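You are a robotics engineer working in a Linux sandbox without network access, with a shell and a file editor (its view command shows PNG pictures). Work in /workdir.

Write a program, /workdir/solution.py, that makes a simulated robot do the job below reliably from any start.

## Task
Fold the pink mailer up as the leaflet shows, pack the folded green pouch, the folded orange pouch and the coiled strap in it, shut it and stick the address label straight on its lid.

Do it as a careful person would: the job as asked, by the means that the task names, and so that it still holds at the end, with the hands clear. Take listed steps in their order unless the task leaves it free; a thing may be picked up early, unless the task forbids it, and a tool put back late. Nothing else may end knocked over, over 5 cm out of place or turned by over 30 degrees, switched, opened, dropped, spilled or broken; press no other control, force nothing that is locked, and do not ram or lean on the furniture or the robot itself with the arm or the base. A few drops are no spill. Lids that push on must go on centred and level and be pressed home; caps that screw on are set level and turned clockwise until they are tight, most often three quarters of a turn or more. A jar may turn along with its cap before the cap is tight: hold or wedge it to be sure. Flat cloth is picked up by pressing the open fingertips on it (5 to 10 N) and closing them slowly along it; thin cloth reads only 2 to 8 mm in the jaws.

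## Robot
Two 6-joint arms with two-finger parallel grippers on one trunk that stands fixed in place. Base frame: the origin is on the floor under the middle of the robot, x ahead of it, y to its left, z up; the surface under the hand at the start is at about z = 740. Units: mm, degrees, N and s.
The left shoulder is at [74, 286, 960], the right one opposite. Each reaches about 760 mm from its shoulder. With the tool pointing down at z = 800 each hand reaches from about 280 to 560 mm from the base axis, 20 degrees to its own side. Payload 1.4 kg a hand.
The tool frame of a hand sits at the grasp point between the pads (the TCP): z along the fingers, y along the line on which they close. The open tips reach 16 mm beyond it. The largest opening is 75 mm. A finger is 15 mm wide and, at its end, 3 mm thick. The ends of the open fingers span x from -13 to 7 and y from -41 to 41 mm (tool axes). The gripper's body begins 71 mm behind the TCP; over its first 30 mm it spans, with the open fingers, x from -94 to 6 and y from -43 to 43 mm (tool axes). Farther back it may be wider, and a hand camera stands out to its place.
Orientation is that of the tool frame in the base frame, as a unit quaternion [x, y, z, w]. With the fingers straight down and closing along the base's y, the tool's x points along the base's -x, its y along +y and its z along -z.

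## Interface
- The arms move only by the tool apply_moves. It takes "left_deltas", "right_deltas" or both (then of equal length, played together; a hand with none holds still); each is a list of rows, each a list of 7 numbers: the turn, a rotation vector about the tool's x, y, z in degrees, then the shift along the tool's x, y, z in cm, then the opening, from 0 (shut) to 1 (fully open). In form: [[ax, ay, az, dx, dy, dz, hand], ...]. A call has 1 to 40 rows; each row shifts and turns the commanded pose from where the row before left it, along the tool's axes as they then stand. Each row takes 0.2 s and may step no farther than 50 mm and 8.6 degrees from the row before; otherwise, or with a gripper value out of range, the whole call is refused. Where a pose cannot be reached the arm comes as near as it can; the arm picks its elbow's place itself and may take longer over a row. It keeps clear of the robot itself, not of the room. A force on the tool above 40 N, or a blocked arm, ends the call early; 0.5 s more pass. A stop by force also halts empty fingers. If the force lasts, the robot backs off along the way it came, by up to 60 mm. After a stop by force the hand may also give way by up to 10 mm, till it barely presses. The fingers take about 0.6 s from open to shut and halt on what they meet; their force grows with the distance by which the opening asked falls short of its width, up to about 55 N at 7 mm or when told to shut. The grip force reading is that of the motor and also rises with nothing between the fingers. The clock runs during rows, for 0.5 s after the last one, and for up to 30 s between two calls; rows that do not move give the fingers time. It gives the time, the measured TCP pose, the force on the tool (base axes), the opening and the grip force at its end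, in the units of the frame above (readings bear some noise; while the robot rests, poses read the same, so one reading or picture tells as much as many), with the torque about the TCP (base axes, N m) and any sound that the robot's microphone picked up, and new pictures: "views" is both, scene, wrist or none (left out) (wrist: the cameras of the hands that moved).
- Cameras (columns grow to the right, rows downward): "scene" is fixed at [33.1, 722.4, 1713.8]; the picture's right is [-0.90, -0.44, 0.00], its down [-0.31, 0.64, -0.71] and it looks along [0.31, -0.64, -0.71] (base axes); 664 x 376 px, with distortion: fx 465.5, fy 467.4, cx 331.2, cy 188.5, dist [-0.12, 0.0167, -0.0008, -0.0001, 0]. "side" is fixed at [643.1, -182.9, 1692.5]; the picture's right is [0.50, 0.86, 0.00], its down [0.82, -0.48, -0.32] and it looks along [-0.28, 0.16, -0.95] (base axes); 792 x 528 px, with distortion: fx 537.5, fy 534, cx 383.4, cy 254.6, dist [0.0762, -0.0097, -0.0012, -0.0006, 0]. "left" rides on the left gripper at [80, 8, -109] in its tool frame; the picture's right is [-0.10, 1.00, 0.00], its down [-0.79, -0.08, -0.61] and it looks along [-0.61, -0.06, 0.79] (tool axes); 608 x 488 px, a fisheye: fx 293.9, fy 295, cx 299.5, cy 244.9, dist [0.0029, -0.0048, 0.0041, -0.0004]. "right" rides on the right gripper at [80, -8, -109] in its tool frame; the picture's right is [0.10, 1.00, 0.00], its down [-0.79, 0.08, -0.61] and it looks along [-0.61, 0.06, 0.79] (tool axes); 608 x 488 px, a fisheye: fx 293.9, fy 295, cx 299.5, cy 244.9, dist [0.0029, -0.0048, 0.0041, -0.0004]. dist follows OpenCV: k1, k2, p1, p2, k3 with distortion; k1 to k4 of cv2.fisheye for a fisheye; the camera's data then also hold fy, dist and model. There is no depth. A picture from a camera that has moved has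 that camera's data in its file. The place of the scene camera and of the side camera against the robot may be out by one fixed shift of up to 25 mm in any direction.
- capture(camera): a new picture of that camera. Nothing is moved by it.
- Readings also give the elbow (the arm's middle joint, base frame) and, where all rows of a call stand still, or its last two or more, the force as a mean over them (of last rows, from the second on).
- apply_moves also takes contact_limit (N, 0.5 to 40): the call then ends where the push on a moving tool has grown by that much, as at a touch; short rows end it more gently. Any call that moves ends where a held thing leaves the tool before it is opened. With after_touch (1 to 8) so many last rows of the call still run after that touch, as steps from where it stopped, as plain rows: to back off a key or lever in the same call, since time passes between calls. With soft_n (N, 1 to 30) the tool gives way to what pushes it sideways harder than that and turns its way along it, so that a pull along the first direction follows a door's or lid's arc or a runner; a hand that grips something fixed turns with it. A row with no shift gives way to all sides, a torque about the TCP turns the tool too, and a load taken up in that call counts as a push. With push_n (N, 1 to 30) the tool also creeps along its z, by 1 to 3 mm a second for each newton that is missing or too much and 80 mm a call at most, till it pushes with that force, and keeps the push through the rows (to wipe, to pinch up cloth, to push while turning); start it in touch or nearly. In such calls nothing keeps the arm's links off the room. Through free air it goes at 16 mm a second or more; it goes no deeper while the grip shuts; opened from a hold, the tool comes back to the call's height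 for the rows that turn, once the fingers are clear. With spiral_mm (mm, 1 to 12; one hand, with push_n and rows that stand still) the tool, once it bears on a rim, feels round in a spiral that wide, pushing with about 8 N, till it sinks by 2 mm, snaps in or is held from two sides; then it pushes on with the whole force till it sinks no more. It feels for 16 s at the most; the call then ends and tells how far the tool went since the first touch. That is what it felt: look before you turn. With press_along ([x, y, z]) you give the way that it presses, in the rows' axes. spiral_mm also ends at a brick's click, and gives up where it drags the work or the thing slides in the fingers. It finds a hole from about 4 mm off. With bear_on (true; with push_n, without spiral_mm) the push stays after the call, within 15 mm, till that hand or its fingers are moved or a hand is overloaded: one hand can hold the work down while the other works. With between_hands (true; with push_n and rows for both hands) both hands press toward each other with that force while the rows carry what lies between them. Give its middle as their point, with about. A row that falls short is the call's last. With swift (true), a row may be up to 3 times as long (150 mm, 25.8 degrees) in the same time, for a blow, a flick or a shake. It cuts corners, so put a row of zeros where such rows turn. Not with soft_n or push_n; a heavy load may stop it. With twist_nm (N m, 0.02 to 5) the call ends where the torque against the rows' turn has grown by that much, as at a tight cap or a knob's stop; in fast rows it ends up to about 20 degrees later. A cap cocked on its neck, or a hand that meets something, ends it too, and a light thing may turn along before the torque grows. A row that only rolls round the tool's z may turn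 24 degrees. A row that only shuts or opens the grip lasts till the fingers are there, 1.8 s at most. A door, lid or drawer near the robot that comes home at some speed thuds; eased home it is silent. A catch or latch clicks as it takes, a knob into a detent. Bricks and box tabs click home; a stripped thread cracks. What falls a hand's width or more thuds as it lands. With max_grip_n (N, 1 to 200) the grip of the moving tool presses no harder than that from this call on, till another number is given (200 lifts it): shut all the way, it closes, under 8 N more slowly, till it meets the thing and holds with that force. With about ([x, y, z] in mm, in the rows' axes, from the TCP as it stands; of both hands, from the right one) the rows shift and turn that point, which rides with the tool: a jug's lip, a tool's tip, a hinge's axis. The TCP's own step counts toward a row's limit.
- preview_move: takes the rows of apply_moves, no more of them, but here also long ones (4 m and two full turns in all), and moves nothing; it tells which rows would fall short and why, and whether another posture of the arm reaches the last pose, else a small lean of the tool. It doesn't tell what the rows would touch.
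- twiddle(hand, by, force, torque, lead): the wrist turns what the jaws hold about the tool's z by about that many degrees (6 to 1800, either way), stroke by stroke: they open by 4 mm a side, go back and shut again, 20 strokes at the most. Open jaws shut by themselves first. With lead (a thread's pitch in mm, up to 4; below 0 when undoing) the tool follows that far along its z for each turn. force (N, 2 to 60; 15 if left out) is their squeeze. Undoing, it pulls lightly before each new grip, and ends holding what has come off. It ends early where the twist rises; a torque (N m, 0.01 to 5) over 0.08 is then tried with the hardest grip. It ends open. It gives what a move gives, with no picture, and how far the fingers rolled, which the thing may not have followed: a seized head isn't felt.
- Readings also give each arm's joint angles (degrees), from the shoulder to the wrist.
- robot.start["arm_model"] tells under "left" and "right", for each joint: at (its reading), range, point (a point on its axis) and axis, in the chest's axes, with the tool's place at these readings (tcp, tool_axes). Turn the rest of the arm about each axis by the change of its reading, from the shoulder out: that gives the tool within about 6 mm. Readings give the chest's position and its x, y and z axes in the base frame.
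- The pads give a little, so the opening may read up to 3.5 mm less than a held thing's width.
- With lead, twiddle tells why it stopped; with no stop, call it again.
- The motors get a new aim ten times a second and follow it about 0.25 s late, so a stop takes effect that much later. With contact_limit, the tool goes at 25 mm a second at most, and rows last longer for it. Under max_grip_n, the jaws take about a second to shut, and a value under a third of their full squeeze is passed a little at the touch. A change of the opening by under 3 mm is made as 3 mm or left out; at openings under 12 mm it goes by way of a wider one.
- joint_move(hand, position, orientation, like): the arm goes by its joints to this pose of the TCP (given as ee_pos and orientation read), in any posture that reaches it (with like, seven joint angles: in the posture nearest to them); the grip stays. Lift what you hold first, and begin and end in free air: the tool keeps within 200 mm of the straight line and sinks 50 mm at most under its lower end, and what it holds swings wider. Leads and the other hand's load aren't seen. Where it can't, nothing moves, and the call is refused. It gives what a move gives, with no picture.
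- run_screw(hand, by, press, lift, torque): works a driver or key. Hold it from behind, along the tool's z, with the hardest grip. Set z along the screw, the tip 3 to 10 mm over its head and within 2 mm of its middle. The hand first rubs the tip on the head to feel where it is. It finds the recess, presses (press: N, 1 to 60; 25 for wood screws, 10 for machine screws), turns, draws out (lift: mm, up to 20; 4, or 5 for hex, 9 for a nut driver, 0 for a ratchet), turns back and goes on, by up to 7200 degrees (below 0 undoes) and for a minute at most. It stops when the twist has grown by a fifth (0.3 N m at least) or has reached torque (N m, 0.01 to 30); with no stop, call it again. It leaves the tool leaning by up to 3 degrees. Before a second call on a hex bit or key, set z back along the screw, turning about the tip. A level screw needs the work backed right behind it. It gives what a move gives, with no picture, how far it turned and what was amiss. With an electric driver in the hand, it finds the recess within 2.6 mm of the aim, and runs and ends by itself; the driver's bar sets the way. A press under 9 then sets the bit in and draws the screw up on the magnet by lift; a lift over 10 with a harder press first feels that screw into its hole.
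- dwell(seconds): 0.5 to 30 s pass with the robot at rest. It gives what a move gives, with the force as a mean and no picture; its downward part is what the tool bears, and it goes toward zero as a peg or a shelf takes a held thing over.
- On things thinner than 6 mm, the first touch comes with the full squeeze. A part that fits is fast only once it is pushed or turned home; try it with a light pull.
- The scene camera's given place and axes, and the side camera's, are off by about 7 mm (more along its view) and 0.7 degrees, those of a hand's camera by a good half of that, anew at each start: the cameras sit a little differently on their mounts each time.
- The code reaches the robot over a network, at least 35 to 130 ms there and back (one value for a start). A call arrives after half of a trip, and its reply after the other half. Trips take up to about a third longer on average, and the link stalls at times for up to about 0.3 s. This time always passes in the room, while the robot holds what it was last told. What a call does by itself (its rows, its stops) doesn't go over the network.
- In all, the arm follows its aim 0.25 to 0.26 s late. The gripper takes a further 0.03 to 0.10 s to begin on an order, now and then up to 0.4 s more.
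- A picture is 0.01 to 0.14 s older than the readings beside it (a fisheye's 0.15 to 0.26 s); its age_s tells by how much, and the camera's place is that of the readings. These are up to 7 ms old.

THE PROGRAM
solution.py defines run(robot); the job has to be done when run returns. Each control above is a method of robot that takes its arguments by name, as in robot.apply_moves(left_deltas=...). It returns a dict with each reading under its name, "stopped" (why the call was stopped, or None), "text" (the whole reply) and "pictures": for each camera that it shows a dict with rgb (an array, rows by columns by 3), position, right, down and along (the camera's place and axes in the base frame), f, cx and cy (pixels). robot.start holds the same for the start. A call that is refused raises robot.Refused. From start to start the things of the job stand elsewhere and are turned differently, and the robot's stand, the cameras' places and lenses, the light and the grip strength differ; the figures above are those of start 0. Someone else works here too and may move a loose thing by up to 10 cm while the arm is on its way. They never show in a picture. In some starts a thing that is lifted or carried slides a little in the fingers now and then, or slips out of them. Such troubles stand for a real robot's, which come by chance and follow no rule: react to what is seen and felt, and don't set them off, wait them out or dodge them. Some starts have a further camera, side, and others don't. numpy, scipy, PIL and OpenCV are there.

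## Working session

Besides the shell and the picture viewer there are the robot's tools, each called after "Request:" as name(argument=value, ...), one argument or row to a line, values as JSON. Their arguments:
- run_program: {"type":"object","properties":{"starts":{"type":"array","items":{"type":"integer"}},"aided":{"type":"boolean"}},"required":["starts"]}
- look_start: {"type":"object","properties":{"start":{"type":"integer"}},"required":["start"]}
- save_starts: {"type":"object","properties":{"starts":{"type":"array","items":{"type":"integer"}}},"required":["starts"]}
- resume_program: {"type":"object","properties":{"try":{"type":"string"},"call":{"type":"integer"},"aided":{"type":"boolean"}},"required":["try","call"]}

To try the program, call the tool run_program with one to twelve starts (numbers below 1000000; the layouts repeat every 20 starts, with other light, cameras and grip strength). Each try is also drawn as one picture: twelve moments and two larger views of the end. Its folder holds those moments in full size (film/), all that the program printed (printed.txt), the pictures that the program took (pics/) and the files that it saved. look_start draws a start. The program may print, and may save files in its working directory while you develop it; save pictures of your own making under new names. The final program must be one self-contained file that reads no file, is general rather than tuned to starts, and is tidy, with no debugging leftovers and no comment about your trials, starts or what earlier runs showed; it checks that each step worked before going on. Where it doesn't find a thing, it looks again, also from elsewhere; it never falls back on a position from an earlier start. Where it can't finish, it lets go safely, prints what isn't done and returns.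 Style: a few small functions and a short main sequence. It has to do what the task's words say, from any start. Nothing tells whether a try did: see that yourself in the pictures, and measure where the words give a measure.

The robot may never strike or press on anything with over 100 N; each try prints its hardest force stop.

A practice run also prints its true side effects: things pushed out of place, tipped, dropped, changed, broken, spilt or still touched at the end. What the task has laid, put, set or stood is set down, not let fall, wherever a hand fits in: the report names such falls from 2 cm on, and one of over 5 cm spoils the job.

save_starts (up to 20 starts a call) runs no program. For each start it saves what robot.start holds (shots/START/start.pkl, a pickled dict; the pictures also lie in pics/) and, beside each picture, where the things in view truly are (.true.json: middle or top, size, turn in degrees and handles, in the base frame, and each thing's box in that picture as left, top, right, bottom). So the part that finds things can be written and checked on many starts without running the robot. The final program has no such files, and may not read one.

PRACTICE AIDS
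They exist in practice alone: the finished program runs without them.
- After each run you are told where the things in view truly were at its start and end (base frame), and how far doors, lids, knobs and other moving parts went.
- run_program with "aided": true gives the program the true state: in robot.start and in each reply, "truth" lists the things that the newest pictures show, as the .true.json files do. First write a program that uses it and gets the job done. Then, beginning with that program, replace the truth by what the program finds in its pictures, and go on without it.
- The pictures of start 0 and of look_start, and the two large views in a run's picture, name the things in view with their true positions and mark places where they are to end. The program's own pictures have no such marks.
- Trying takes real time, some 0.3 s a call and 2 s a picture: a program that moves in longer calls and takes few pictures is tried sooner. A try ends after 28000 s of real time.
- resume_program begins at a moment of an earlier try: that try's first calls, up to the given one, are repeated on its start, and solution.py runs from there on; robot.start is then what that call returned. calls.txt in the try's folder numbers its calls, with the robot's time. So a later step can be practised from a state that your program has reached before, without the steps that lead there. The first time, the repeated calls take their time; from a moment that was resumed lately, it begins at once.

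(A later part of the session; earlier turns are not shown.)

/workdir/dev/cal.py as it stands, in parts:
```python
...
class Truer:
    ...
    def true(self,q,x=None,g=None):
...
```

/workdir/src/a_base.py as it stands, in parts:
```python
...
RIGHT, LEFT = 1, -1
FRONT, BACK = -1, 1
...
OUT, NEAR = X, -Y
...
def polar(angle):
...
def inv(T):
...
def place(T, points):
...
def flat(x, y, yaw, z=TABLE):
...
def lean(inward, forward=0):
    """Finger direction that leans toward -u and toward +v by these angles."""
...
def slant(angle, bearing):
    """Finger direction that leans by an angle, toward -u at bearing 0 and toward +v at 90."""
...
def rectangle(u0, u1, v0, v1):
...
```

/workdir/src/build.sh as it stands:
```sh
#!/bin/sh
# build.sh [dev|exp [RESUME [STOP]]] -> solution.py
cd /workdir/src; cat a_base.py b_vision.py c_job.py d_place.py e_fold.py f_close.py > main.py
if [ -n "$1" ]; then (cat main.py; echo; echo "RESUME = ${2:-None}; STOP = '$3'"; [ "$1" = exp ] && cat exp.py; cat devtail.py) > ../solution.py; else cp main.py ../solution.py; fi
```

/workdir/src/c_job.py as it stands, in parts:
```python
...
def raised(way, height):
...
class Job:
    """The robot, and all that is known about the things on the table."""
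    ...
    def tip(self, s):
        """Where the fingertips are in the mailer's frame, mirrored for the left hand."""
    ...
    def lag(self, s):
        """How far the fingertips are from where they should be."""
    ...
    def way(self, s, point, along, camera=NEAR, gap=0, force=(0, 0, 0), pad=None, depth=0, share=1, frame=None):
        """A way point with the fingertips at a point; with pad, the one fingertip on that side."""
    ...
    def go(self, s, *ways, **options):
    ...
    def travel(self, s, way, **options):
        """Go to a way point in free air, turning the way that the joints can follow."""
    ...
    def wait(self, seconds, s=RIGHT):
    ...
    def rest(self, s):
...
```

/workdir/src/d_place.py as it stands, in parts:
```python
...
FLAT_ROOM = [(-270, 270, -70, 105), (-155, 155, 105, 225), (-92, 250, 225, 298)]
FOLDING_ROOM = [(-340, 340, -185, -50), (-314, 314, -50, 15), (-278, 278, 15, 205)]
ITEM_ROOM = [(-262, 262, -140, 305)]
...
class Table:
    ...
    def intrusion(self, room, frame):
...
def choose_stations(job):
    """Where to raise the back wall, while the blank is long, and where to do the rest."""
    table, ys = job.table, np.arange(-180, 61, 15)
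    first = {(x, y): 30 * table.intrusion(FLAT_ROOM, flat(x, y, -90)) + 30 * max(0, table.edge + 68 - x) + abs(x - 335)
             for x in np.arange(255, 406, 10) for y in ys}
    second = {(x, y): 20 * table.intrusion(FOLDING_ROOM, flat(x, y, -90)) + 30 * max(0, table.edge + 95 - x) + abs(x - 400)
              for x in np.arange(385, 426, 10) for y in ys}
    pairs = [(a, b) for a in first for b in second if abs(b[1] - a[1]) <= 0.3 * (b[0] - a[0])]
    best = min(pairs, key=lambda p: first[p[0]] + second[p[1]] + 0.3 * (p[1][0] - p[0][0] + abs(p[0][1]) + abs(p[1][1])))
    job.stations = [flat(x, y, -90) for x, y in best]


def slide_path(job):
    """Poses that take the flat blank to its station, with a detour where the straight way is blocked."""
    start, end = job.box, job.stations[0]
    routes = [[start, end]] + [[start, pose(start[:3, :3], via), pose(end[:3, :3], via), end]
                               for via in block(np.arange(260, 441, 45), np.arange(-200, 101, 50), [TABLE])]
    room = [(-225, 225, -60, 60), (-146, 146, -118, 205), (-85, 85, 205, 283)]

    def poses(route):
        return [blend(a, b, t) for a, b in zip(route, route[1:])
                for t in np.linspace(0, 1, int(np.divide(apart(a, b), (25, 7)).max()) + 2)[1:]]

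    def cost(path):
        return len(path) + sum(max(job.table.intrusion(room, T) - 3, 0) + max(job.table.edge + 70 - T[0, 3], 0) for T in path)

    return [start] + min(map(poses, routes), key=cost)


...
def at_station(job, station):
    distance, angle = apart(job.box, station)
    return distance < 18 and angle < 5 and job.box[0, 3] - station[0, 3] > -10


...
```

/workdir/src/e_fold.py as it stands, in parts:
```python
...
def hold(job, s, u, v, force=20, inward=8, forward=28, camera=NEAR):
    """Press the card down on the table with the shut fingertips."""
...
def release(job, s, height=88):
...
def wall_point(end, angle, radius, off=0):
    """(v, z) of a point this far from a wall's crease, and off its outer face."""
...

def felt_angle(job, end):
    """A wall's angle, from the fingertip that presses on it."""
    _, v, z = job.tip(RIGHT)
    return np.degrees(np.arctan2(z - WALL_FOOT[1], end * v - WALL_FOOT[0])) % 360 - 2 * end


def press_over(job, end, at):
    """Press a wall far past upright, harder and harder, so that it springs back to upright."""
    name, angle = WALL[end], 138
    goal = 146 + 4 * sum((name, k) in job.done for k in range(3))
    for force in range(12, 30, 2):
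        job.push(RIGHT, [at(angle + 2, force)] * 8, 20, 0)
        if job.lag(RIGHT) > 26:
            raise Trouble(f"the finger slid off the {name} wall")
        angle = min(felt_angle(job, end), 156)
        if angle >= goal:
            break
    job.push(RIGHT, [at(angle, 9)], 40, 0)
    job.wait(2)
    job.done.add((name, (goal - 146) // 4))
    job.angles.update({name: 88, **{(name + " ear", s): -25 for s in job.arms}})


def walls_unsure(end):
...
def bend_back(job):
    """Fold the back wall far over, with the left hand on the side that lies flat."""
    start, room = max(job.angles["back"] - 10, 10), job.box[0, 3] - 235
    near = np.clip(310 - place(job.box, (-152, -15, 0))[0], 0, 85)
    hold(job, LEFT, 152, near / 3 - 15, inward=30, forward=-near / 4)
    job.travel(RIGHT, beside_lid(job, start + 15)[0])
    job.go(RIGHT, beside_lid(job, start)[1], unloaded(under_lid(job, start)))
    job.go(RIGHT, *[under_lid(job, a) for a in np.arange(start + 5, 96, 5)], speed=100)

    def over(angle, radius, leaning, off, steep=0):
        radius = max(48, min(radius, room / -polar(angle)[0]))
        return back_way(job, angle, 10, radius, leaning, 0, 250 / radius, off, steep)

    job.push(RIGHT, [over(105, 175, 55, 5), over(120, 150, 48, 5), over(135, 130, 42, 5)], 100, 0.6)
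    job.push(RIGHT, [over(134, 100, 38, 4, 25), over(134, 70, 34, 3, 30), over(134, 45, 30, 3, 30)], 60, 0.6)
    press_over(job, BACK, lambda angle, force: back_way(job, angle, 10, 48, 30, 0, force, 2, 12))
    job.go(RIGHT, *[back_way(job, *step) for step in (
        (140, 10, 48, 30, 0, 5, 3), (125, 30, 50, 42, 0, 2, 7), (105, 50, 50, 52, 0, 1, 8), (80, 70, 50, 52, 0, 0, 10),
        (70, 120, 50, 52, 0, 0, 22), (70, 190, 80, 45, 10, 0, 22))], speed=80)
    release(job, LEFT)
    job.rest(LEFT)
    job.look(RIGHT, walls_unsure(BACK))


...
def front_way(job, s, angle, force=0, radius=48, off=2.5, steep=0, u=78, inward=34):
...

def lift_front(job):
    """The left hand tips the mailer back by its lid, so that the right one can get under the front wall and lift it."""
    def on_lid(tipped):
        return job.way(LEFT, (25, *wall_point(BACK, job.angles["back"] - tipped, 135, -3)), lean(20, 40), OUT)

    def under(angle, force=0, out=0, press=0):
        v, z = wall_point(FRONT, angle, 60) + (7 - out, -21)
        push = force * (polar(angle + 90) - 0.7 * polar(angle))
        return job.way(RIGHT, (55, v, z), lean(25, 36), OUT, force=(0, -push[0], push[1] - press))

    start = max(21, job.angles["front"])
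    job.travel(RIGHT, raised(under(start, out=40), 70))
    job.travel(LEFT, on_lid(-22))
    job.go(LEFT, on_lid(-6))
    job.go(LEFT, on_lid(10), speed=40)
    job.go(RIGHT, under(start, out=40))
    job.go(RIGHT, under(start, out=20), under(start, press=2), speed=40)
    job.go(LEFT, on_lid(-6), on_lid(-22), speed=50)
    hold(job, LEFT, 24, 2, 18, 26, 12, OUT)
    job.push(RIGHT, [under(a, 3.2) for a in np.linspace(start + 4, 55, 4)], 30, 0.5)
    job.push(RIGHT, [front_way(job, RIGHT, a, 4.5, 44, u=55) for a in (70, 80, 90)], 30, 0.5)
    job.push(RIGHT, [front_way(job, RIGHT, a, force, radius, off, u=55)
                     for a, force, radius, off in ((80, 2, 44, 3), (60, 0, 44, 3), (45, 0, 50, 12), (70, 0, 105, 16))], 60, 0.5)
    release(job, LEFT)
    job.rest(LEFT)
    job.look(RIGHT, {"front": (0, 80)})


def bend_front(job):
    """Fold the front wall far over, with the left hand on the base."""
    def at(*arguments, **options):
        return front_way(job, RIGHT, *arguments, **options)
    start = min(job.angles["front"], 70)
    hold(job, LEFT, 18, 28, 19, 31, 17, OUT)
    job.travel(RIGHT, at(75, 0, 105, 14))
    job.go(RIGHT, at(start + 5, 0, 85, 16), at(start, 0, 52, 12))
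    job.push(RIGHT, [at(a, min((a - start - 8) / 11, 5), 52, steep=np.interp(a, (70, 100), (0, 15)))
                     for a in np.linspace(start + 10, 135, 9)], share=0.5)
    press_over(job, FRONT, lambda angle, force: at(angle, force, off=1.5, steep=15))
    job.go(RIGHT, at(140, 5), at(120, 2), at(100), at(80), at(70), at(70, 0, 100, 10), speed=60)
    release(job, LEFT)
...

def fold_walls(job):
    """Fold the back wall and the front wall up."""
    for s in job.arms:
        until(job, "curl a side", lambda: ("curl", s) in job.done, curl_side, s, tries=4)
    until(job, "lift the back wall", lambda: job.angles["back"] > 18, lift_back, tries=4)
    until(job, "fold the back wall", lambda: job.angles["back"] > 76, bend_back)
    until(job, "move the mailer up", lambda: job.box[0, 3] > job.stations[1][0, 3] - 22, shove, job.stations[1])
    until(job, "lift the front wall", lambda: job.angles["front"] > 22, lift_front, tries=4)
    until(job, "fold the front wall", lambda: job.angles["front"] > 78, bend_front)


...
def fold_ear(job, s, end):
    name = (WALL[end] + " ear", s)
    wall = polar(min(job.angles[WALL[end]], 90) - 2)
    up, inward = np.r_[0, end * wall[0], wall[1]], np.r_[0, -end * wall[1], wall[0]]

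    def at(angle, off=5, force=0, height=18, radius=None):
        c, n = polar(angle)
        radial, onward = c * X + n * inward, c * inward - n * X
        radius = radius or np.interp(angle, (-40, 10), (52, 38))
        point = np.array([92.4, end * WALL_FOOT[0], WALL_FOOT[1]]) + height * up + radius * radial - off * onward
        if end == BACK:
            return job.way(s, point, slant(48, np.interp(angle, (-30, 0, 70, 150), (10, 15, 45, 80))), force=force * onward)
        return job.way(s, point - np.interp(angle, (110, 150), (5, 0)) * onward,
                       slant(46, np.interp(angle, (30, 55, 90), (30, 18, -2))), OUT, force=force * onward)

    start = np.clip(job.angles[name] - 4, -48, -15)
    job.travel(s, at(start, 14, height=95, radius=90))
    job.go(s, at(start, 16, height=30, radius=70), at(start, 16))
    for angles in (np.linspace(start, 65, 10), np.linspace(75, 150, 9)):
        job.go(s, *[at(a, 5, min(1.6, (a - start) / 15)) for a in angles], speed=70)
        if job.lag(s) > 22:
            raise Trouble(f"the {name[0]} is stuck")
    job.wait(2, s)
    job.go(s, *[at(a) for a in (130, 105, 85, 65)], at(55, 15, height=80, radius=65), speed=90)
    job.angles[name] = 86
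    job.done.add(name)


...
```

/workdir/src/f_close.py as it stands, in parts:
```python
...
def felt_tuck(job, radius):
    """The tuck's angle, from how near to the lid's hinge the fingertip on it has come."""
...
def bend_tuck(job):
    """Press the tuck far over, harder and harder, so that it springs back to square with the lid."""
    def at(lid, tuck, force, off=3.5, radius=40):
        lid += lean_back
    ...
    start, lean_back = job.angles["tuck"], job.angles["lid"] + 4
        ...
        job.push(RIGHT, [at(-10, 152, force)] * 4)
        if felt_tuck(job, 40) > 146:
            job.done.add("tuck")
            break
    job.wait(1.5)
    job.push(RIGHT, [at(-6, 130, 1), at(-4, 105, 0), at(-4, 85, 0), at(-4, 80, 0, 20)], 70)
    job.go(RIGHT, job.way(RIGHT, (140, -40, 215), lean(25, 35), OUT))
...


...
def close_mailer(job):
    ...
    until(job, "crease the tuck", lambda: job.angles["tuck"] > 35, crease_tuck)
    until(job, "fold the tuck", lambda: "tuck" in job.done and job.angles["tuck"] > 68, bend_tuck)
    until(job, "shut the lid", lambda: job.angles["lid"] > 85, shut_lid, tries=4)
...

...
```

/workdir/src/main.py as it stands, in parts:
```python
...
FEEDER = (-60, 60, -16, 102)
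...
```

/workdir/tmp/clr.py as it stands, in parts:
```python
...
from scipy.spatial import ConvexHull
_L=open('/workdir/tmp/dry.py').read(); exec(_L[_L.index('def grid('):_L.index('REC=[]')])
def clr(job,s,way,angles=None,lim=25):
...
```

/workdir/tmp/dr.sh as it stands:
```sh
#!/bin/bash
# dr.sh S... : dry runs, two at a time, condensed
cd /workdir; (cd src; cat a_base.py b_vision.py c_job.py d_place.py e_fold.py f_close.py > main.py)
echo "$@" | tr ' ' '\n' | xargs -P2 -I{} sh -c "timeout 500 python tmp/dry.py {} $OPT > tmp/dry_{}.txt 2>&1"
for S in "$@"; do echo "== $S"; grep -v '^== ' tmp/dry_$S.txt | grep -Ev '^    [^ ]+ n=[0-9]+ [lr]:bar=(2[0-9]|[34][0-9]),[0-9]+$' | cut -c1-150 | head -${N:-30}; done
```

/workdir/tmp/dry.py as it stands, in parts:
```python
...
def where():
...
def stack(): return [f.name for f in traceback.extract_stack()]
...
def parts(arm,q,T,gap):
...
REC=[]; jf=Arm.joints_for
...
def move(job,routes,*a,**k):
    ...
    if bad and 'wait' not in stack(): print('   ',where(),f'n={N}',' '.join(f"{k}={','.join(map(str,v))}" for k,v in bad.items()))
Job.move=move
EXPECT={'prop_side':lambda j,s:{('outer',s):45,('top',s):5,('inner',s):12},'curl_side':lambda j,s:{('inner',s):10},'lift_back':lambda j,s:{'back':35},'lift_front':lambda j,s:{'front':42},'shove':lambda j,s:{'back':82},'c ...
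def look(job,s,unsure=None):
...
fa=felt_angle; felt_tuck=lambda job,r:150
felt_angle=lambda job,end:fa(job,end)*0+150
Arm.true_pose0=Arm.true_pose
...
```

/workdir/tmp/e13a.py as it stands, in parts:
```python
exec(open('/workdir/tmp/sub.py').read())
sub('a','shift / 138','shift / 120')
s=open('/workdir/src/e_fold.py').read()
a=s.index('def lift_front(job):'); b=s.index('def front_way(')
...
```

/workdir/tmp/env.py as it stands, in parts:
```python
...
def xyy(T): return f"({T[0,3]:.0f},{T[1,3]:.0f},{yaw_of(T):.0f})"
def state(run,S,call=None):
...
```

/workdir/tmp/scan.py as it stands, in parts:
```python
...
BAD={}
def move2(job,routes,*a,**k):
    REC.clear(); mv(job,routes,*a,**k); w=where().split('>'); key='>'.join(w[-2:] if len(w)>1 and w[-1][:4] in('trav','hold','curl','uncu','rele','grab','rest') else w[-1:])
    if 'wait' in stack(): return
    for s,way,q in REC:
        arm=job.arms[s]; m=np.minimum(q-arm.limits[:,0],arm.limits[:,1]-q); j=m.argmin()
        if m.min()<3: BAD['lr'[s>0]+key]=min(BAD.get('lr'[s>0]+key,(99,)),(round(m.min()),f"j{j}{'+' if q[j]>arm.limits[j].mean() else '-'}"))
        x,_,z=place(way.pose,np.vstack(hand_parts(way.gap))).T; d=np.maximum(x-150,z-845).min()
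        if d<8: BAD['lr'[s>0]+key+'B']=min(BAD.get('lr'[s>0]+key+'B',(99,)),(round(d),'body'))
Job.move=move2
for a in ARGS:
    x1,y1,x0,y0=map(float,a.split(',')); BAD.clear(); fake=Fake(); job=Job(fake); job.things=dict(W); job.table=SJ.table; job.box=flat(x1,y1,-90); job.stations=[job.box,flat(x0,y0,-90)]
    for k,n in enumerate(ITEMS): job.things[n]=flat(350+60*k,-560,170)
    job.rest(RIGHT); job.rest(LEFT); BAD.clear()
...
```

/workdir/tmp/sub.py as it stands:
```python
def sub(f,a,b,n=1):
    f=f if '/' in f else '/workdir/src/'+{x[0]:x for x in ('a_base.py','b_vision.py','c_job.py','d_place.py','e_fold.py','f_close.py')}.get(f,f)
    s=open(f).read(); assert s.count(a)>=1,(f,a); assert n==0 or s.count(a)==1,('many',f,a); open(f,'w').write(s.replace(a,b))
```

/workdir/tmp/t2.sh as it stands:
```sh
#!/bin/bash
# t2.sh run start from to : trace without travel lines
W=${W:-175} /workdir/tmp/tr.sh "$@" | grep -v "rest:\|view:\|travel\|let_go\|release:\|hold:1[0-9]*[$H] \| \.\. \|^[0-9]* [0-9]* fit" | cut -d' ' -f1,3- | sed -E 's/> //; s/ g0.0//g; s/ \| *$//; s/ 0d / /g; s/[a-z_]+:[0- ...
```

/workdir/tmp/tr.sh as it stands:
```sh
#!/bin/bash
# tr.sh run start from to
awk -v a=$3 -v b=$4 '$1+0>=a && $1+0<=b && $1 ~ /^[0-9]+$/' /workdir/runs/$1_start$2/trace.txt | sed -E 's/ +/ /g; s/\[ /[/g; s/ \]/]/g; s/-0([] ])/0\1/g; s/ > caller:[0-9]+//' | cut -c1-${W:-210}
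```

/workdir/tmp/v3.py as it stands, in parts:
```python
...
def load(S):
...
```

```bash
cd /workdir; python - <<'E'
exec(open('/workdir/tmp/sub.py').read())
sub('e','v, z = wall_point(FRONT, angle, 60) + (7 - out, -21)','v, z = np.add(wall_point(FRONT, angle, 60), (7 - out, -21))')
E
OPT="hits" N=170 bash tmp/dr.sh 14 8 | grep -i "==\|lift_front\|fold_ear\|bend_tuck\|Stop\|time\|Error"
```

```text
== 14
    lift_front:1465>travel:743 n=6 r:bar=11,5
    lift_front:1468 n=5 l:lid=-6,fin+1,4 l:tuck=-3,fin+1,4
    lift_front:1469 n=3 r:bar=0,0
    lift_front:1470 n=6 r:bar=0,0
    lift_front:1471 n=8 l:lid=0,fin+1,0
    fold_ears:1549>fold_ear:1528>travel:743 n=15 r:ik=2,j2,14 r:bar=37,14
    fold_ears:1549>fold_ear:1529 n=4 r:ik=0,j2,0 r:bar=41,0
    fold_ears:1549>fold_ear:1531 n=10 r:Rfront ear=-1,fin+1,4
    fold_ears:1546>hold:1281 n=9 r:Rfront ear=7,body,2
    fold_ears:1549>fold_ear:1528>travel:743 n=15 l:ik=2,j2,14 l:bar=37,14
    fold_ears:1549>fold_ear:1529 n=4 l:ik=0,j2,0 l:bar=42,0
    fold_ears:1549>fold_ear:1531 n=10 l:Lfront ear=-1,fin-1,4
    fold_ears:1550>release:1285 n=10 r:Rfront ear=7,body,0
    bend_tuck:1786>grab:1294 n=4 l:front=-1,fin+1,0
    bend_tuck:1786>grab:1297 n=4 l:front=-1,fin+1,0
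    bend_tuck:1789 n=13 l:front=-1,fin+1,0
    bend_tuck:1792 n=4 l:front=-1,fin+1,0
    bend_tuck:1797 n=8 l:front=-1,fin+1,0
    bend_tuck:1799>ungrab:1302 n=7 l:front=-1,fin+1,0
time 905 calls 544 cpu 30
== 8
    lift_front:1465>travel:743 n=6 r:ik=-5,j2,5 r:bar=7,5
    lift_front:1468 n=5 l:lid=-6,fin+1,4 l:tuck=-3,fin+1,4
    lift_front:1469 n=3 r:ik=-21,j3,2 r:bar=0,0
    lift_front:1470 n=6 r:ik=-98,j1,5 r:bar=0,0 r:table=-46,fore,0
    lift_front:1471 n=8 l:lid=0,fin+1,0
    lift_front:1473 n=8 r:ik=-122,j1,7 r:bar=19,0 r:table=-45,fore,0
    lift_front:1474 n=7 r:ik=-143,j5,6 r:bar=2,0
    lift_front:1475 n=11 r:ik=-141,j5,0 r:bar=2,8 r:table=2,fore,0
    lift_front:1479>rest:797>travel:743 n=5 r:ik=-148,j5,4 r:bar=32,0
    fold_ears:1549>fold_ear:1528>travel:743 n=15 r:ik=-32,j5,14 r:bar=27,14
    fold_ears:1549>fold_ear:1529 n=4 r:ik=-27,j5,0 r:bar=32,0
    fold_ears:1549>fold_ear:1531 n=10 r:ik=-6,j5,0 r:Rfront ear=-1,fin+1,4
    fold_ears:1549>fold_ear:1535 n=10 r:ik=-5,j5,9
    fold_ears:1552>rest:797>travel:743 n=5 r:ik=3,j5,0
    fold_ears:1546>hold:1281 n=9 r:Rfront ear=7,body,2
    fold_ears:1549>fold_ear:1531 n=10 l:Lfront ear=-1,fin-1,4
    fold_ears:1550>release:1285 n=10 r:Rfront ear=7,body,0
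    bend_tuck:1786>grab:1294 n=4 l:front=-1,fin+1,0
    bend_tuck:1786>grab:1297 n=4 l:front=-1,fin+1,0
    bend_tuck:1789 n=13 l:front=-1,fin+1,0
    bend_tuck:1792 n=4 l:front=-1,fin+1,0
    bend_tuck:1797 n=8 l:front=-1,fin+1,0
    bend_tuck:1799>ungrab:1302 n=7 l:front=-1,fin+1,0
time 943 calls 561 cpu 24
```

```bash
cd /workdir; cat > tmp/e13b.py <<'E'
exec(open('/workdir/tmp/sub.py').read())
s=open('/workdir/src/e_fold.py').read()
a=s.index('def lift_front(job):'); b=s.index('def fold_walls(')
new='''def lift_front(job):
    """The right hand tips the mailer back by its lid, so that the left one can get under the front wall and lift it."""
    def on_lid(tipped):
        return job.way(RIGHT, (25, *wall_point(BACK, job.angles["back"] - tipped, 135, -3)), lean(20, 48), OUT)

    def under(angle, force=0, out=0, press=0):
        v, z = np.add(wall_point(FRONT, angle, 60), (6 - out, -21))
        push = force * (polar(angle + 90) - 0.7 * polar(angle))
        return job.way(LEFT, (55, v, z), lean(15, 33 - out / 3), OUT, force=(0, -push[0], push[1] - press))

    start = max(21, job.angles["front"])
    job.travel(LEFT, raised(under(start, out=24), 90))
    job.travel(RIGHT, on_lid(-22))
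    job.go(RIGHT, on_lid(-6))
    job.go(RIGHT, on_lid(10), speed=40)
    job.go(LEFT, raised(under(start, out=24), 15))
    job.go(LEFT, under(start, out=24), under(start, press=2), speed=40)
    job.go(RIGHT, on_lid(-6), on_lid(-22), speed=50)
    hold(job, RIGHT, 24, 2, 18, 26, 12, OUT)
    job.push(LEFT, [under(a, 3.2) for a in np.linspace(start + 4, 55, 4)], 30, 0.5)
    job.push(LEFT, [front_way(job, LEFT, a, 4.5, 44, u=55, inward=25) for a in (70, 80, 90)], 30, 0.5)
    job.push(LEFT, [front_way(job, LEFT, a, force, radius, off, u=55, inward=25)
                    for a, force, radius, off in ((80, 2, 44, 3), (60, 0, 44, 3), (45, 0, 50, 12), (70, 0, 105, 16))], 60, 0.5)
    release(job, RIGHT)
    job.rest(RIGHT)
    job.look(LEFT, {"front": (0, 80)})


def bend_front(job):
    """Fold the front wall far over, with the right hand on the base."""
    def at(*arguments, **options):
        return front_way(job, LEFT, *arguments, **options)
    start = min(job.angles["front"], 70)
    hold(job, RIGHT, 18, 28, 19, 31, 17, OUT)
    job.travel(LEFT, at(75, 0, 105, 14))
    job.go(LEFT, at(start + 5, 0, 85, 16), at(start, 0, 52, 12))
    job.push(LEFT, [at(a, min((a - start - 8) / 11, 5), 52, steep=np.interp(a, (70, 100), (0, 15)))
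                    for a in np.linspace(start + 10, 135, 9)], share=0.5)
    press_over(job, LEFT, FRONT, lambda angle, force: at(angle, force, off=1.5, steep=15))
    job.go(LEFT, at(140, 5), at(120, 2), at(100), at(80), at(70), at(70, 0, 100, 10), speed=60)
    release(job, RIGHT)
    job.rest(RIGHT)
    job.look(LEFT, walls_unsure(FRONT))


'''
open('/workdir/src/e_fold.py','w').write(s[:a]+new+s[b:])
sub('e','def felt_angle(job, end):','def felt_angle(job, s, end):')
sub('e','_, v, z = job.tip(RIGHT)\n    return np.degrees','_, v, z = job.tip(s)\n    return np.degrees')
sub('e','def press_over(job, end, at):','def press_over(job, s, end, at):')
sub('e','''        job.push(RIGHT, [at(angle + 2, force)] * 8, 20, 0)
        if job.lag(RIGHT) > 26:''','''        job.push(s, [at(angle + 2, force)] * 8, 20, 0)
        if job.lag(s) > 26:''')
sub('e','angle = min(felt_angle(job, end), 156)','angle = min(felt_angle(job, s, end), 156)')
sub('e','job.push(RIGHT, [at(angle, 9)], 40, 0)','job.push(s, [at(angle, 9)], 40, 0)')
sub('e','''    job.wait(2)
    job.done.add((name, (goal''','''    job.wait(2, s)
    job.done.add((name, (goal''')
sub('e','**{(name + " ear", s): -25 for s in job.arms}}','**{(name + " ear", side): -25 for side in job.arms}}')
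sub('e','press_over(job, BACK, lambda','press_over(job, RIGHT, BACK, lambda')
sub('e','''    job.travel(s, at(start, 14, height=95, radius=90))
    job.go(s, at(start, 16, height=30, radius=70), at(start, 16))
''','''    high, low = (90, 70) if end == BACK else (50, 50)
    job.travel(s, at(start, 14, height=95, radius=high))
    job.go(s, at(start, 16, height=30, radius=low), at(start, 16))
''')
sub('e','slant(46, np.interp(angle, (30, 55, 90), (30, 18, -2))), OUT','slant(np.interp(angle, (-25, 15), (38, 46)), np.interp(angle, (30, 55, 90), (30, 18, -2))), OUT')
sub('/workdir/tmp/dry.py','felt_angle=lambda job,end:fa(job,end)*0+150','felt_angle=lambda job,s,end:150')
E
python tmp/e13b.py; OPT="hits" N=170 bash tmp/dr.sh 14 8 | grep -i "==\|_front\|fold_ear\|Stop\|time\|Error"
```

```text
== 14
    lift_front:1466>travel:743 n=7 ARMS=3,wrist|body,6
    lift_front:1468 n=5 r:lid=-5,fin-1,4
    bend_front:1493 n=14 l:front=-2,fin-1,4 l:Lfront ear=-1,fin-1,4
    fold_ears:1550>fold_ear:1532 n=10 r:Rfront ear=-1,fin+1,2
    fold_ears:1547>hold:1281 n=9 r:Rfront ear=7,body,2
    fold_ears:1550>fold_ear:1532 n=10 l:Lfront ear=-1,fin+1,2
    fold_ears:1551>release:1285 n=10 r:Rfront ear=7,body,0
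time 905 calls 544 cpu 28
== 8
    lift_front:1466>travel:743 n=7 ARMS=-1,fore|wrist,6
    lift_front:1467 n=2 ARMS=1,fore|wrist,0
    lift_front:1468 n=5 r:lid=-5,fin-1,4
    lift_front:1470 n=5 l:bar=30,0 l:pole=112,4
    bend_front:1487>hold:1281 n=9 r:tuck=7,wrist,6
    bend_front:1493 n=14 l:front=-2,fin-1,4 l:Lfront ear=-1,fin-1,4
    bend_front:1494>release:1285 n=10 r:tuck=7,wrist,0
    fold_ears:1550>fold_ear:1532 n=10 r:ik=-1,j5,4 r:Rfront ear=-1,fin+1,2
    fold_ears:1550>fold_ear:1536 n=10 r:ik=-5,j5,9
    fold_ears:1553>rest:797>travel:743 n=5 r:ik=3,j5,0
    fold_ears:1547>hold:1281 n=9 r:Rfront ear=7,body,2
    fold_ears:1550>fold_ear:1532 n=10 l:Lfront ear=-1,fin+1,2
    fold_ears:1551>release:1285 n=10 r:Rfront ear=7,body,0
time 925 calls 561 cpu 23
```

```bash
cd /workdir; python - <<'E'
exec(open('/workdir/tmp/sub.py').read())
sub('e','''    job.travel(RIGHT, on_lid(-22))
    job.go(RIGHT, on_lid(-6))
    job.go(RIGHT, on_lid(10), speed=40)
    job.go(LEFT, raised(under(start, out=24), 15))
''','''    job.go(LEFT, raised(under(start, out=24), 10))
    job.travel(RIGHT, on_lid(-22))
    job.go(RIGHT, on_lid(-6))
    job.go(RIGHT, on_lid(10), speed=40)
''')
sub('e','(25, *wall_point(BACK, job.angles["back"] - tipped, 135, -3)), lean(20, 48), OUT)','(30, *wall_point(BACK, job.angles["back"] - tipped, 135, -3)), lean(25, 36), OUT)')
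sub('e','hold(job, RIGHT, 18, 28, 19, 31, 17, OUT)','hold(job, RIGHT, 18, 28, 19, 31, 19, OUT)')
sub('/workdir/tmp/dry.py',"Job.move=move","""SW=[]
def move2(job,routes,*a,**k):
    move(job,routes,*a,**k); n=stack()
    if job.box is not None and ('fold_sides' in n or 'lift_front' in n or 'bend_front' in n or 'fold_wing' in n):
        for s,way,q in REC:
            if s==LEFT:
                for V in parts(job.arms[s],q,way.pose,way.gap).values():
                    V=place(inv(job.box),V); lo=V[V[:,2]<=80]
                    cut=[p+(r-p)*(80-p[2])/(r[2]-p[2]) for p in lo for r in V[V[:,2]>80]]
                    SW.extend([(where(),p) for p in [*lo,*cut] if p[0]<-170])
Job.move=move2
import atexit; atexit.register(lambda:pickle.dump(SW,open(f'tmp/sw{S}.pkl','wb')))""")
E
OPT="hits" N=170 bash tmp/dr.sh 14 8 | grep -i "==\|_front\|Stop\|time\|Error"; python - <<'E'
exec(open('/workdir/tmp/env.py').read())
SW=pickle.load(open('tmp/sw14.pkl','rb')); P=np.array([p for _,p in SW]); N=[n for n,_ in SW]
for v in range(-220,240,20):
    m=np.where((P[:,1]>=v)&(P[:,1]<v+20))[0]
    if len(m): i=m[P[m,0].argmin()]; print(v,P[i].round(),N[i][-50:])
for S in range(20):
    TR={}
    for f in glob.glob(f'shots/{S}/pics/*.true.json'): TR.update({t['name']:t for t in json.load(open(f))['things']})
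    t=TR['address label']; F=place(flat(*t['centre'][:2],t['yaw']),[(*c,0) for c in rectangle(*FEEDER)])
    lf=[t for n,t in TR.items() if 'leaflet' in n]
    print(S,F[:,:2].round().astype(int).tolist(),[np.round(t['centre']).astype(int).tolist() for t in lf])
E
```

```text
== 14
    lift_front:1469 n=5 r:tuck=-6,fin-1,4 r:lid=-7,fin-1,4
    lift_front:1471 n=8 r:lid=-1,fin-1,0 r:tuck=3,body,0
    bend_front:1493 n=14 l:front=-2,fin-1,4 l:Lfront ear=-1,fin-1,4
time 904 calls 544 cpu 32
== 8
    lift_front:1469 n=5 r:tuck=-6,fin-1,4 r:lid=-7,fin-1,4
    lift_front:1470 n=5 l:bar=30,0 l:pole=112,4
    lift_front:1471 n=8 r:lid=-1,fin-1,0 r:tuck=3,body,0
    bend_front:1493 n=14 l:front=-2,fin-1,4 l:Lfront ear=-1,fin-1,4
time 925 calls 561 cpu 26
-200 [-193. -181.   80.] fold_ears:1550>fold_ear:1530
-180 [-260. -163.   80.] roll_side:1671>prop_side:1596
-160 [-300. -142.   69.] fold_ears:1550>fold_ear:1532
-140 [-306. -125.   63.] fold_ears:1550>fold_ear:1532
-120 [-308. -109.   55.] fold_ears:1550>fold_ear:1532
-100 [-306.  -93.   56.] fold_ears:1550>fold_ear:1532
-80 [-308.  -64.   78.] fold_ears:1550>fold_ear:1532
-60 [-307.  -57.   79.] fold_ears:1550>fold_ear:1532
-40 [-305.  -23.   80.] fold_ears:1550>fold_ear:1536
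-20 [-304.  -18.   80.] fold_ears:1550>fold_ear:1536
0 [-286.    2.   80.] roll_side:1671>prop_side:1596
20 [-286.   27.   80.] roll_side:1671>prop_side:1596
40 [-282.   42.   80.] roll_side:1671>prop_side:1596
60 [-257.   76.   80.] fold_ears:1550>fold_ear:1532
80 [-265.   95.   80.] fold_ears:1550>fold_ear:1530
100 [-265.  120.   80.] fold_ears:1550>fold_ear:1530
120 [-263.  132.   75.] fold_ears:1550>fold_ear:1532
140 [-265.  158.   80.] fold_ears:1550>fold_ear:1530
160 [-263.  174.   80.] fold_ears:1550>fold_ear:1530
180 [-273.  188.   72.] fold_ears:1550>fold_ear:1530
200 [-234.  200.   80.] fold_ears:1550>fold_ear:1530
0 [[483, 274], [491, 154], [609, 162], [601, 282]] []
1 [[585, 283], [618, 168], [732, 200], [699, 316]] []
2 [[542, 377], [552, 258], [670, 268], [659, 388]] []
3 [[589, 502], [656, 402], [754, 468], [687, 568]] []
4 [[591, 458], [540, 349], [647, 300], [698, 408]] []
5 [[394, 351], [371, 233], [487, 211], [510, 328]] []
6 [[512, 448], [520, 328], [638, 336], [630, 456]] []
7 [[568, 458], [531, 344], [643, 307], [681, 422]] []
8 [[405, 331], [419, 211], [537, 226], [522, 345]] []
9 [[389, 544], [397, 424], [515, 432], [507, 552]] []
10 [[463, 407], [400, 306], [500, 243], [563, 345]] []
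11 [[597, 393], [622, 276], [737, 301], [712, 418]] []
12 [[495, 379], [505, 260], [623, 270], [612, 390]] []
13 [[450, 436], [452, 316], [570, 318], [568, 438]] []
14 [[657, 487], [663, 367], [781, 373], [775, 493]] []
15 [[608, 485], [594, 365], [711, 351], [726, 470]] []
16 [[488, 412], [426, 309], [528, 248], [589, 351]] []
17 [[655, 414], [601, 307], [706, 253], [760, 360]] []
18 [[364, 493], [407, 381], [517, 424], [474, 536]] []
19 [[468, 386], [538, 289], [634, 358], [563, 455]] []
```

```bash
cd /workdir; python - <<'E'
exec(open('/workdir/tmp/sub.py').read())
sub('d','FOLDING_ROOM = [(-340, 340, -185, -50), (-314, 314, -50, 15), (-278, 278, 15, 205)]','FOLDING_ROOM = [(-328, 328, -185, 0), (-305, 305, 0, 50), (-295, 295, 50, 215)]')
s=open('/workdir/src/d_place.py').read()
a=s.index('    table, ys = job.table'); b=s.index('def slide_path(')
s=s[:a]+'''    def best(room, margin, xs, wanted, y):
        return min((25 * job.table.intrusion(room, flat(x, y, -90)) + 30 * max(0, job.table.edge + margin - x) + abs(x - wanted), x, y)
                   for x in xs)

    pairs = [(best(FLAT_ROOM, 68, range(255, 406, 10), 335, y), best(FOLDING_ROOM, 95, range(385, 426, 10), 400, y))
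             for y in range(-180, 61, 10)]
    job.stations = [flat(x, y, -90) for _, x, y in min(pairs, key=lambda p: p[0][0] + p[1][0] + 0.6 * abs(p[0][2]))]


'''+s[b:]
open('/workdir/src/d_place.py','w').write(s)
sub('d','''    return distance < 18 and angle < 5 and job.box[0, 3] - station[0, 3] > -10''','''    dx, dy = job.box[:2, 3] - station[:2, 3]
    return distance < 18 and angle < 5 and dx > -10 and dy < 11''')
sub('f','''        if felt_tuck(job, 40) > 146:
            job.done.add("tuck")
            break
''','''        if felt_tuck(job, 40) > 146:
            break
    if felt_tuck(job, 40) > 128:
        job.done.add("tuck")
''')
sub('f','job.angles["tuck"] > 68, bend_tuck','job.angles["tuck"] > 64, bend_tuck')
E
python - <<'E'
exec(open('/workdir/tmp/env.py').read())
for S in range(20):
    R=[int(f[5:8]) for f in sorted(glob.glob(f'runs/*_start{S}/state000.pkl')) if len(glob.glob(f[:-7]+'*.pkl'))>2]
    job=state(R[-1],S)[0]
    if job.table is None: print(S,'none'); continue
    old=[xyy(x) for x in job.stations]; choose_stations(job); print(S,R[-1],old,[xyy(x) for x in job.stations],job.table.edge,[round(job.table.intrusion(r,x)) for r,x in zip((FLAT_ROOM,FOLDING_ROOM),job.stations)])
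E
sh src/build.sh dev
```

```text
0 73 ['(335,-120,-90)', '(395,-135,-90)'] ['(335,-150,-90)', '(395,-150,-90)'] 192.0 [0, 0]
1 73 ['(335,0,-90)', '(385,0,-90)'] ['(335,-40,-90)', '(385,-40,-90)'] 252.0 [0, 0]
2 73 ['(315,-30,-90)', '(395,-45,-90)'] ['(315,-50,-90)', '(395,-50,-90)'] 246.0 [0, 0]
3 73 ['(335,0,-90)', '(395,0,-90)'] ['(335,0,-90)', '(395,0,-90)'] 192.0 [0, 0]
4 73 ['(375,0,-90)', '(395,0,-90)'] ['(375,0,-90)', '(395,0,-90)'] 300.0 [0, 0]
5 82 ['(335,-90,-90)', '(385,-105,-90)'] ['(335,-120,-90)', '(395,-120,-90)'] 150.0 [0, 0]
6 72 ['(335,0,-90)', '(405,0,-90)'] ['(335,0,-90)', '(395,0,-90)'] 216.0 [0, 0]
7 73 ['(335,0,-90)', '(395,0,-90)'] ['(335,0,-90)', '(395,0,-90)'] 246.0 [0, 0]
8 82 ['(305,-135,-90)', '(385,-150,-90)'] ['(305,-160,-90)', '(385,-160,-90)'] 126.0 [0, 18]
9 71 ['(335,0,-90)', '(405,-15,-90)'] ['(335,0,-90)', '(385,0,-90)'] 138.0 [0, 0]
10 82 ['(335,-30,-90)', '(395,-45,-90)'] ['(335,-60,-90)', '(395,-60,-90)'] 192.0 [0, 0]
11 82 ['(375,0,-90)', '(405,0,-90)'] ['(375,-20,-90)', '(405,-20,-90)'] 306.0 [0, 0]
12 82 ['(335,-15,-90)', '(395,-30,-90)'] ['(335,-40,-90)', '(395,-40,-90)'] 252.0 [0, 0]
13 82 ['(255,0,-90)', '(385,0,-90)'] ['(255,0,-90)', '(385,0,-90)'] 126.0 [7, 54]
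14 82 ['(335,0,-90)', '(395,0,-90)'] ['(335,0,-90)', '(395,0,-90)'] 240.0 [0, 0]
15 82 ['(335,0,-90)', '(395,0,-90)'] ['(335,0,-90)', '(395,0,-90)'] 258.0 [0, 0]
16 82 ['(325,-15,-90)', '(395,-30,-90)'] ['(325,-40,-90)', '(395,-40,-90)'] 150.0 [0, 0]
17 82 ['(335,0,-90)', '(395,0,-90)'] ['(335,0,-90)', '(395,0,-90)'] 258.0 [0, 0]
18 82 ['(335,0,-90)', '(395,0,-90)'] ['(335,0,-90)', '(385,0,-90)'] 132.0 [0, 0]
19 82 ['(335,0,-90)', '(395,0,-90)'] ['(335,-10,-90)', '(395,-10,-90)'] 246.0 [0, 0]
```

Request:
resume_program(
  try="082_start11",
  call=226,
  aided=true,
)

```text
start 11: the program ran to its end; ended at 708 s after 224 calls; force stops 3, the hardest at 48 N; side effects: none; picture: runs/083_start11/film.png
truly, at the start (base frame, mm): pink mailer middle [441.0, 37.0, 741.0], turned -71.0 degrees; folded green pouch middle [677.0, -193.0, 749.0], turned -27.0 degrees; pink mailer inside top [445.0, 39.0, 743.0], turned -71.0 degrees; folded orange pouch middle [480.0, -387.0, 749.0], turned -152.0 degrees; coiled strap middle [487.0, -268.0, 749.0], turned -118.0 degrees; address label middle [625.0, 338.0, 815.0], turned -78.0 degrees; pink mailer left inner wall middle [377.0, 220.0, 741.0], turned to 0.0 degrees (shut 90.0, open 0.0); pink mailer left wall top middle [388.0, 189.0, 741.0], turned to 0.0 degrees (shut 90.0, open 0.0); pink mailer left outer wall middle [399.0, 157.0, 741.0], turned to -0.0 degrees (shut 90.0, open 0.0); pink mailer left front ear middle [321.0, 119.0, 741.0], turned to -0.0 degrees (shut 90.0, open 0.0); pink mailer left back ear middle [483.0, 177.0, 741.0], turned to 0.0 degrees (shut 90.0, open 0.0)
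truly, at the end (base frame, mm): pink mailer middle [462.0, -50.0, 741.0], turned -156.0 degrees; folded green pouch middle [451.0, -493.0, 749.0], turned 2.0 degrees; pink mailer inside top [464.0, -54.0, 743.0], turned -156.0 degrees; folded orange pouch middle [480.0, -387.0, 749.0], turned -152.0 degrees; coiled strap middle [376.0, -335.0, 749.0], turned -73.0 degrees; address label middle [625.0, 338.0, 815.0], turned -78.0 degrees; pink mailer right lid wing middle [404.0, -183.0, 850.0], turned to 0.1 degrees (shut 90.0, open 0.0); pink mailer right back ear middle [393.0, -129.0, 778.0], turned to 83.1 degrees (shut 90.0, open 0.0); pink mailer lid middle [502.0, -140.0, 850.0], turned to -0.3 degrees (shut 90.0, open 0.0); pink mailer right inner wall middle [286.0, -128.0, 749.0], turned to 15.1 degrees (shut 90.0, open 0.0); pink mailer tuck flap middle [514.0, -167.0, 926.0], turned to 0.6 degrees (shut 90.0, open 0.0); pink mailer right wall top middle [315.0, -115.0, 742.0], turned to -0.1 degrees (shut 90.0, open 0.0); pink mailer right front ear middle [353.0, -57.0, 774.0], turned to 67.1 degrees (shut 90.0, open 0.0); pink mailer right outer wall middle [346.0, -101.0, 742.0], turned to 0.1 degrees (shut 90.0, open 0.0); pink mailer back wall middle [489.0, -112.0, 770.0], turned to 69.0 degrees (shut 90.0, open 0.0); pink mailer front wall middle [437.0, 5.0, 771.0], turned to 82.0 degrees (shut 90.0, open 0.0)
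truly, parts that move: pink mailer left inner wall turns from 90 (shut) to 0 (open) degrees: 0 at the start, 0 to 108.7 on the way, 60.7 at the end; pink mailer left wall top turns from 90 (shut) to 0 (open) degrees: 0 at the start, 0 to 57.9 on the way, 26.2 at the end; pink mailer left outer wall turns from 90 (shut) to 0 (open) degrees: -0 at the start, -0.1 to 90.5 on the way, 40.7 at the end; pink mailer left front ear turns from 90 (shut) to 0 (open) degrees: -0 at the start, -31.2 to 155 on the way, 86.4 at the end; pink mailer left back ear turns from 90 (shut) to 0 (open) degrees: 0 at the start, -32 to 148.2 on the way, 80.4 at the end; pink mailer right front ear turns from 90 (shut) to 0 (open) degrees: -0 at the start, -31.2 to 150.8 on the way, 67.1 at the end; pink mailer right inner wall turns from 90 (shut) to 0 (open) degrees: 0 at the start, -0.2 to 36.8 on the way, 15.1 at the end; pink mailer right wall top turns from 90 (shut) to 0 (open) degrees: 0 at the start, -0.2 to 0.7 on the way, -0.1 at the end
fold the front wall: the finger slid off the front wall
roll a side over: stopped in row 3 (right hand): the force on the tool passed its limit at 40 N (the readings are from after the stop); the commanded pose is now the measured one
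roll a side over: stopped in row 8 (right hand): the force on the tool passed its limit at 40 N (the readings are from after the stop); the commanded pose is now the measured one
roll a side over: stopped in row 5 (left hand): the force on the tool passed its limit at 48 N (the readings are from after the stop); the commanded pose is now the measured one
Stopped: the mailer is not seen clearly. Not done: fold sides, pack, close mailer, label mailer.
```

```bash
cd /workdir; bash tmp/lg.sh 083 0 11 | cut -c1-220; W=200 bash tmp/t2.sh 083 11 226 275
```

```text
== 11
226 343 LIFT_FRONT -> (417,23,-99) err(-6,-0,1) front=31 back=76 Rinn=16 Rbe=-13 Linn=10 Lfe=0 Lbe=-22
244 372 BEND_FRONT
251 387 TROUBLE the finger slid off the front wall
263 401 look (426,26,-107) err(-6,-4,1) front=42 Rinn=17 Linn=11 Lbe=-15
263 401 BEND_FRONT -> (429,27,-107) err(-7,-2,1) front=82 back=77 Rinn=15 Rfe=-29[-14] Linn=10 Lfe=-15
280 434 FOLD_EARS 1 -> (426,26,-107) err(-6,-5,1) front=91 back=76 Rinn=17 Rfe=-13 Linn=11
304 478 look (427,25,-107) err(-5,-4,1) front=83 back=72 Rfe=86 Rbe=86 Linn=10
304 478 FOLD_EARS -1 -> (429,26,-107) err(-7,-2,1) Rinn=15 Linn=11
327 525 look (428,24,-107) err(-5,-2,1) back=70 Rinn=13 Linn=10 Lfe=86 Lbe=86
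327 525 ROLL_SIDE -1
327 525 PROP_SIDE -1 -> (428,24,-107) err(-5,-3,1) front=82 Lout=43 Ltop=6[1] Linn=5[11]
360 599 SEAT_SIDE -1
363 604 .. seat_side:1664 ['left hand out of reach (row 1: the arm would meet the other arm; short by 4.0 mm and 0.0 degrees)']
365 606 .. seat_side:1664 ['left hand out of reach (row 1: the arm would meet the other arm; short by 14.0 mm and 2.0 degrees)', 'stopped in row 2 (left hand): the held thing left the tool']
366 608 .. seat_side:1664 ['right hand out of reach (row 1: the arm would meet the other arm; short by 13.0 mm and 2.0 degrees)']
368 609 .. roll_side:1683>release:1285 ['right hand out of reach (row 1: the arm would meet the other arm; short by 10.0 mm and 2.0 degrees)']
369 610 .. roll_side:1683>release:1285 ['right hand out of reach (row 1: the arm would meet the other arm; short by 14.0 mm and 2.0 degrees)']
370 611 .. roll_side:1683>release:1285 ['right hand out of reach (row 1: the arm would meet the other arm; short by 40.0 mm and 2.0 degrees)']
374 617 fit 95 0.67 (426,25,-105)
374 617 look (426,25,-105) err(-10,-3,2) front=87 back=84 Rfe=86[67] Lout=53 Ltop=48[29] Linn=64[60]
374 617 ROLL_SIDE -1
376 621 .. roll_side:1672>hold:1280 ['stopped in row 3 (right hand): the force on the tool passed its limit at 40 N']
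376 621 TROUBLE stopped in row 3 (right hand): the force on the tool passed its limit at 40 N
385 631 look (422,21,-105) err(-5,-5,2) front=92 back=66 Rinn=18 Rbe=34[83] Lout=37[51] Ltop=36[29]
385 631 ROLL_SIDE -1
392 646 SEAT_SIDE -1
393 648 .. seat_side:1652 ['stopped in row 6 (left hand): the held thing left the tool']
394 650 .. seat_side:1652 ['stopped in row 8 (right hand): the force on the tool passed its limit at 40 N']
394 650 TROUBLE stopped in row 8 (right hand): the force on the tool passed its limit at 40 N
394 650 TROUBLE stopped in row 8 (right hand): the force on the tool passed its limit at 40 N
398 653 .. let_go:826 ['left hand out of reach (row 4: the arm would meet the other arm; short by 4.0 mm and 0.0 degrees)']
399 654 .. let_go:826 ['left hand out of reach (row 1: the arm would meet the other arm; short by 10.0 mm and 0.0 degrees)']
400 654 .. let_go:826 ['left hand out of reach (row 1: the arm would meet the other arm; short by 20.0 mm and 0.0 degrees)']
401 655 .. let_go:828 ['left hand out of reach (row 1: the arm would meet the other arm; short by 23.0 mm and 0.0 degrees)']
402 656 .. let_go:828 ['left hand out of reach (row 1: the arm would meet the other arm; short by 16.0 mm and 0.0 degrees)']
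403 657 .. let_go:828 ['left hand out of reach (row 1: the arm would meet the other arm; short by 31.0 mm and 0.0 degrees)']
411 670 look (430,15,-107) err(-7,-7,2) front=93[86] Rbe=33 Lout=45[51] Ltop=48[27] Linn=64 Lbe=86[80]
411 670 ROLL_SIDE -1
418 684 SEAT_SIDE -1
419 686 .. seat_side:1652 ['stopped in row 5 (left hand): the force on the tool passed its limit at 48 N']
419 686 TROUBLE stopped in row 5 (left hand): the force on the tool passed its limit at 48 N
419 686 TROUBLE stopped in row 5 (left hand): the force on the tool passed its limit at 48 N
432 703 fit 24 0.18 (409,5,-113)
434 704 fit 30 0.21 (366,6,-108)
436 706 fit 35 0.28 (432,-55,-141)
440 708 END cpu 5 (430,15,-107) err(3,-73,49) front=93[82] back=66[69] Rbe=33[83] Lout=50 Ltop=48 Linn=64 Lfe=86 Lbe=86

226 LIFT_FRONT
228 lift_front:1466 | l [-52 -131 15] e[3 -1 3] F[0 0 1] | Linn=8
230 lift_front:1468 | r [28 64 138] e[-2 -1 2] 1d F[-1 0 -1]
231 lift_front:1469 | r [27 100 131] e[-3 -2 3] 1d F[1 0 -1] | back=73 box=(403, 17, -93, 5)
232 lift_front:1470 | l [-58 -113 -3] e[-3 -7 -5] 2d F[-1 0 1] | box=(405, 17, -93, 4)
233 lift_front:1471 | r [28 28 133] e[-2 0 0] 1d F[-2 1 0]
235 hold:1280 | r [19 1 20] e[-5 -1 5] 1d F[0 0 2]
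236 hold:1281 | r [24 -3 0] e[0 -5 -2] 1d F[-1 0 20] | front=6 box=(405, 17, -93, 0)
237 lift_front:1473 | r [20 -1 1] e[-4 -3 -1] F[-1 3 15] | l [-67 -99 16] e[-12 -14 -14] 4d F[-1 -6 -5] | front=24 back=74 lid=0 box=(411, 19, -97, 0)
238 lift_front:1474 | r [21 1 1] e[-3 -1 -2] 1d F[1 1 17] | l [-64 -59 44] e[-9 0 -2] 2d F[-1 -4 0] | front=65 box=(416, 17, -100, 0)
239 lift_front:1475 | r [23 3 1] e[-1 1 -2] 1d F[1 -1 20] | l [-55 -109 92] e[0 -1 -2] F[0 0 -1] | front=30
244 look (417,23,-99) err(-6,-0,1) front=31 back=76 Rinn=16 Rbe=-13 Linn=10 Lfe=0 Lbe=-22
244 BEND_FRONT
246 hold:1280 | r [16 27 19] e[-2 -1 4] F[2 -2 2] | Lbe=-14
247 hold:1281 | r [21 24 1] e[3 -4 -2] 1d F[1 -1 17]
249 bend_front:1489 | l [-78 -110 18] e[0 -3 0] F[0 -1 0] | box=(417, 17, -100, 0)
250 bend_front:1490 | r [19 27 1] e[1 -1 -2] 1d F[1 0 16] | l [-86 -43 23] e[-8 -22 -17] 5d F[-1 -5 2] | back=75 front=79 box=(428, 19, -108, 0)
251 press_over:1365 | r [20 28 1] e[2 0 -2] 1d F[1 -1 17] | l [-94 -51 3] e[-16 -30 -30] 8d F[0 -3 3] | front=72
251 TROUBLE the finger slid off the front wall
263 look (426,26,-107) err(-6,-4,1) front=42 Rinn=17 Linn=11 Lbe=-15
263 BEND_FRONT
265 hold:1280 | r [17 28 16] e[-1 0 1] F[0 1 2]
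266 hold:1281 | r [21 25 1] e[3 -3 -2] 1d F[1 -1 19]
268 bend_front:1489 | l [-76 -106 28] e[2 -3 1] F[-1 -2 2]
269 bend_front:1490 | r [21 25 1] e[3 -3 -2] 1d F[3 -3 19] | l [-79 -22 39] e[-1 -1 -1] 1d F[-1 -3 4] | Lfe=0 front=134
270 press_over:1365 | r [21 26 1] e[3 -2 -2] 1d F[2 -2 20] | l [-80 -19 34] e[-2 1 1] 1d F[1 -5 8] | Lfe=-12 front=140 Rfe=-12
271 press_over:1365 | r [21 26 1] e[3 -2 -2] 1d F[2 -2 19] | l [-80 -18 31] e[-2 2 0] 1d F[1 -5 11] | Lfe=-21 front=144 Rfe=-21
272 press_over:1365 | r [21 26 1] e[3 -2 -2] 1d F[1 -1 19] | l [-80 -16 28] e[-2 1 -1] 1d F[1 -3 13] | Lfe=-30 front=148 Rfe=-30
273 press_over:1371 | r [21 26 1] e[3 -2 -2] 1d F[2 -3 19] | l [-79 -16 29] e[-1 1 1] 1d F[0 -5 10] | Lfe=-31 Rfe=-31
274 wait:767 | l [-79 -16 29] e[-1 1 1] F[-1 -5 10] | box=(429, 19, -108, 0)
275 bend_front:1493 | l [-76 -99 91] e[2 2 -1] F[0 1 -1] | front=87 Lfe=-14 Rfe=-14
```

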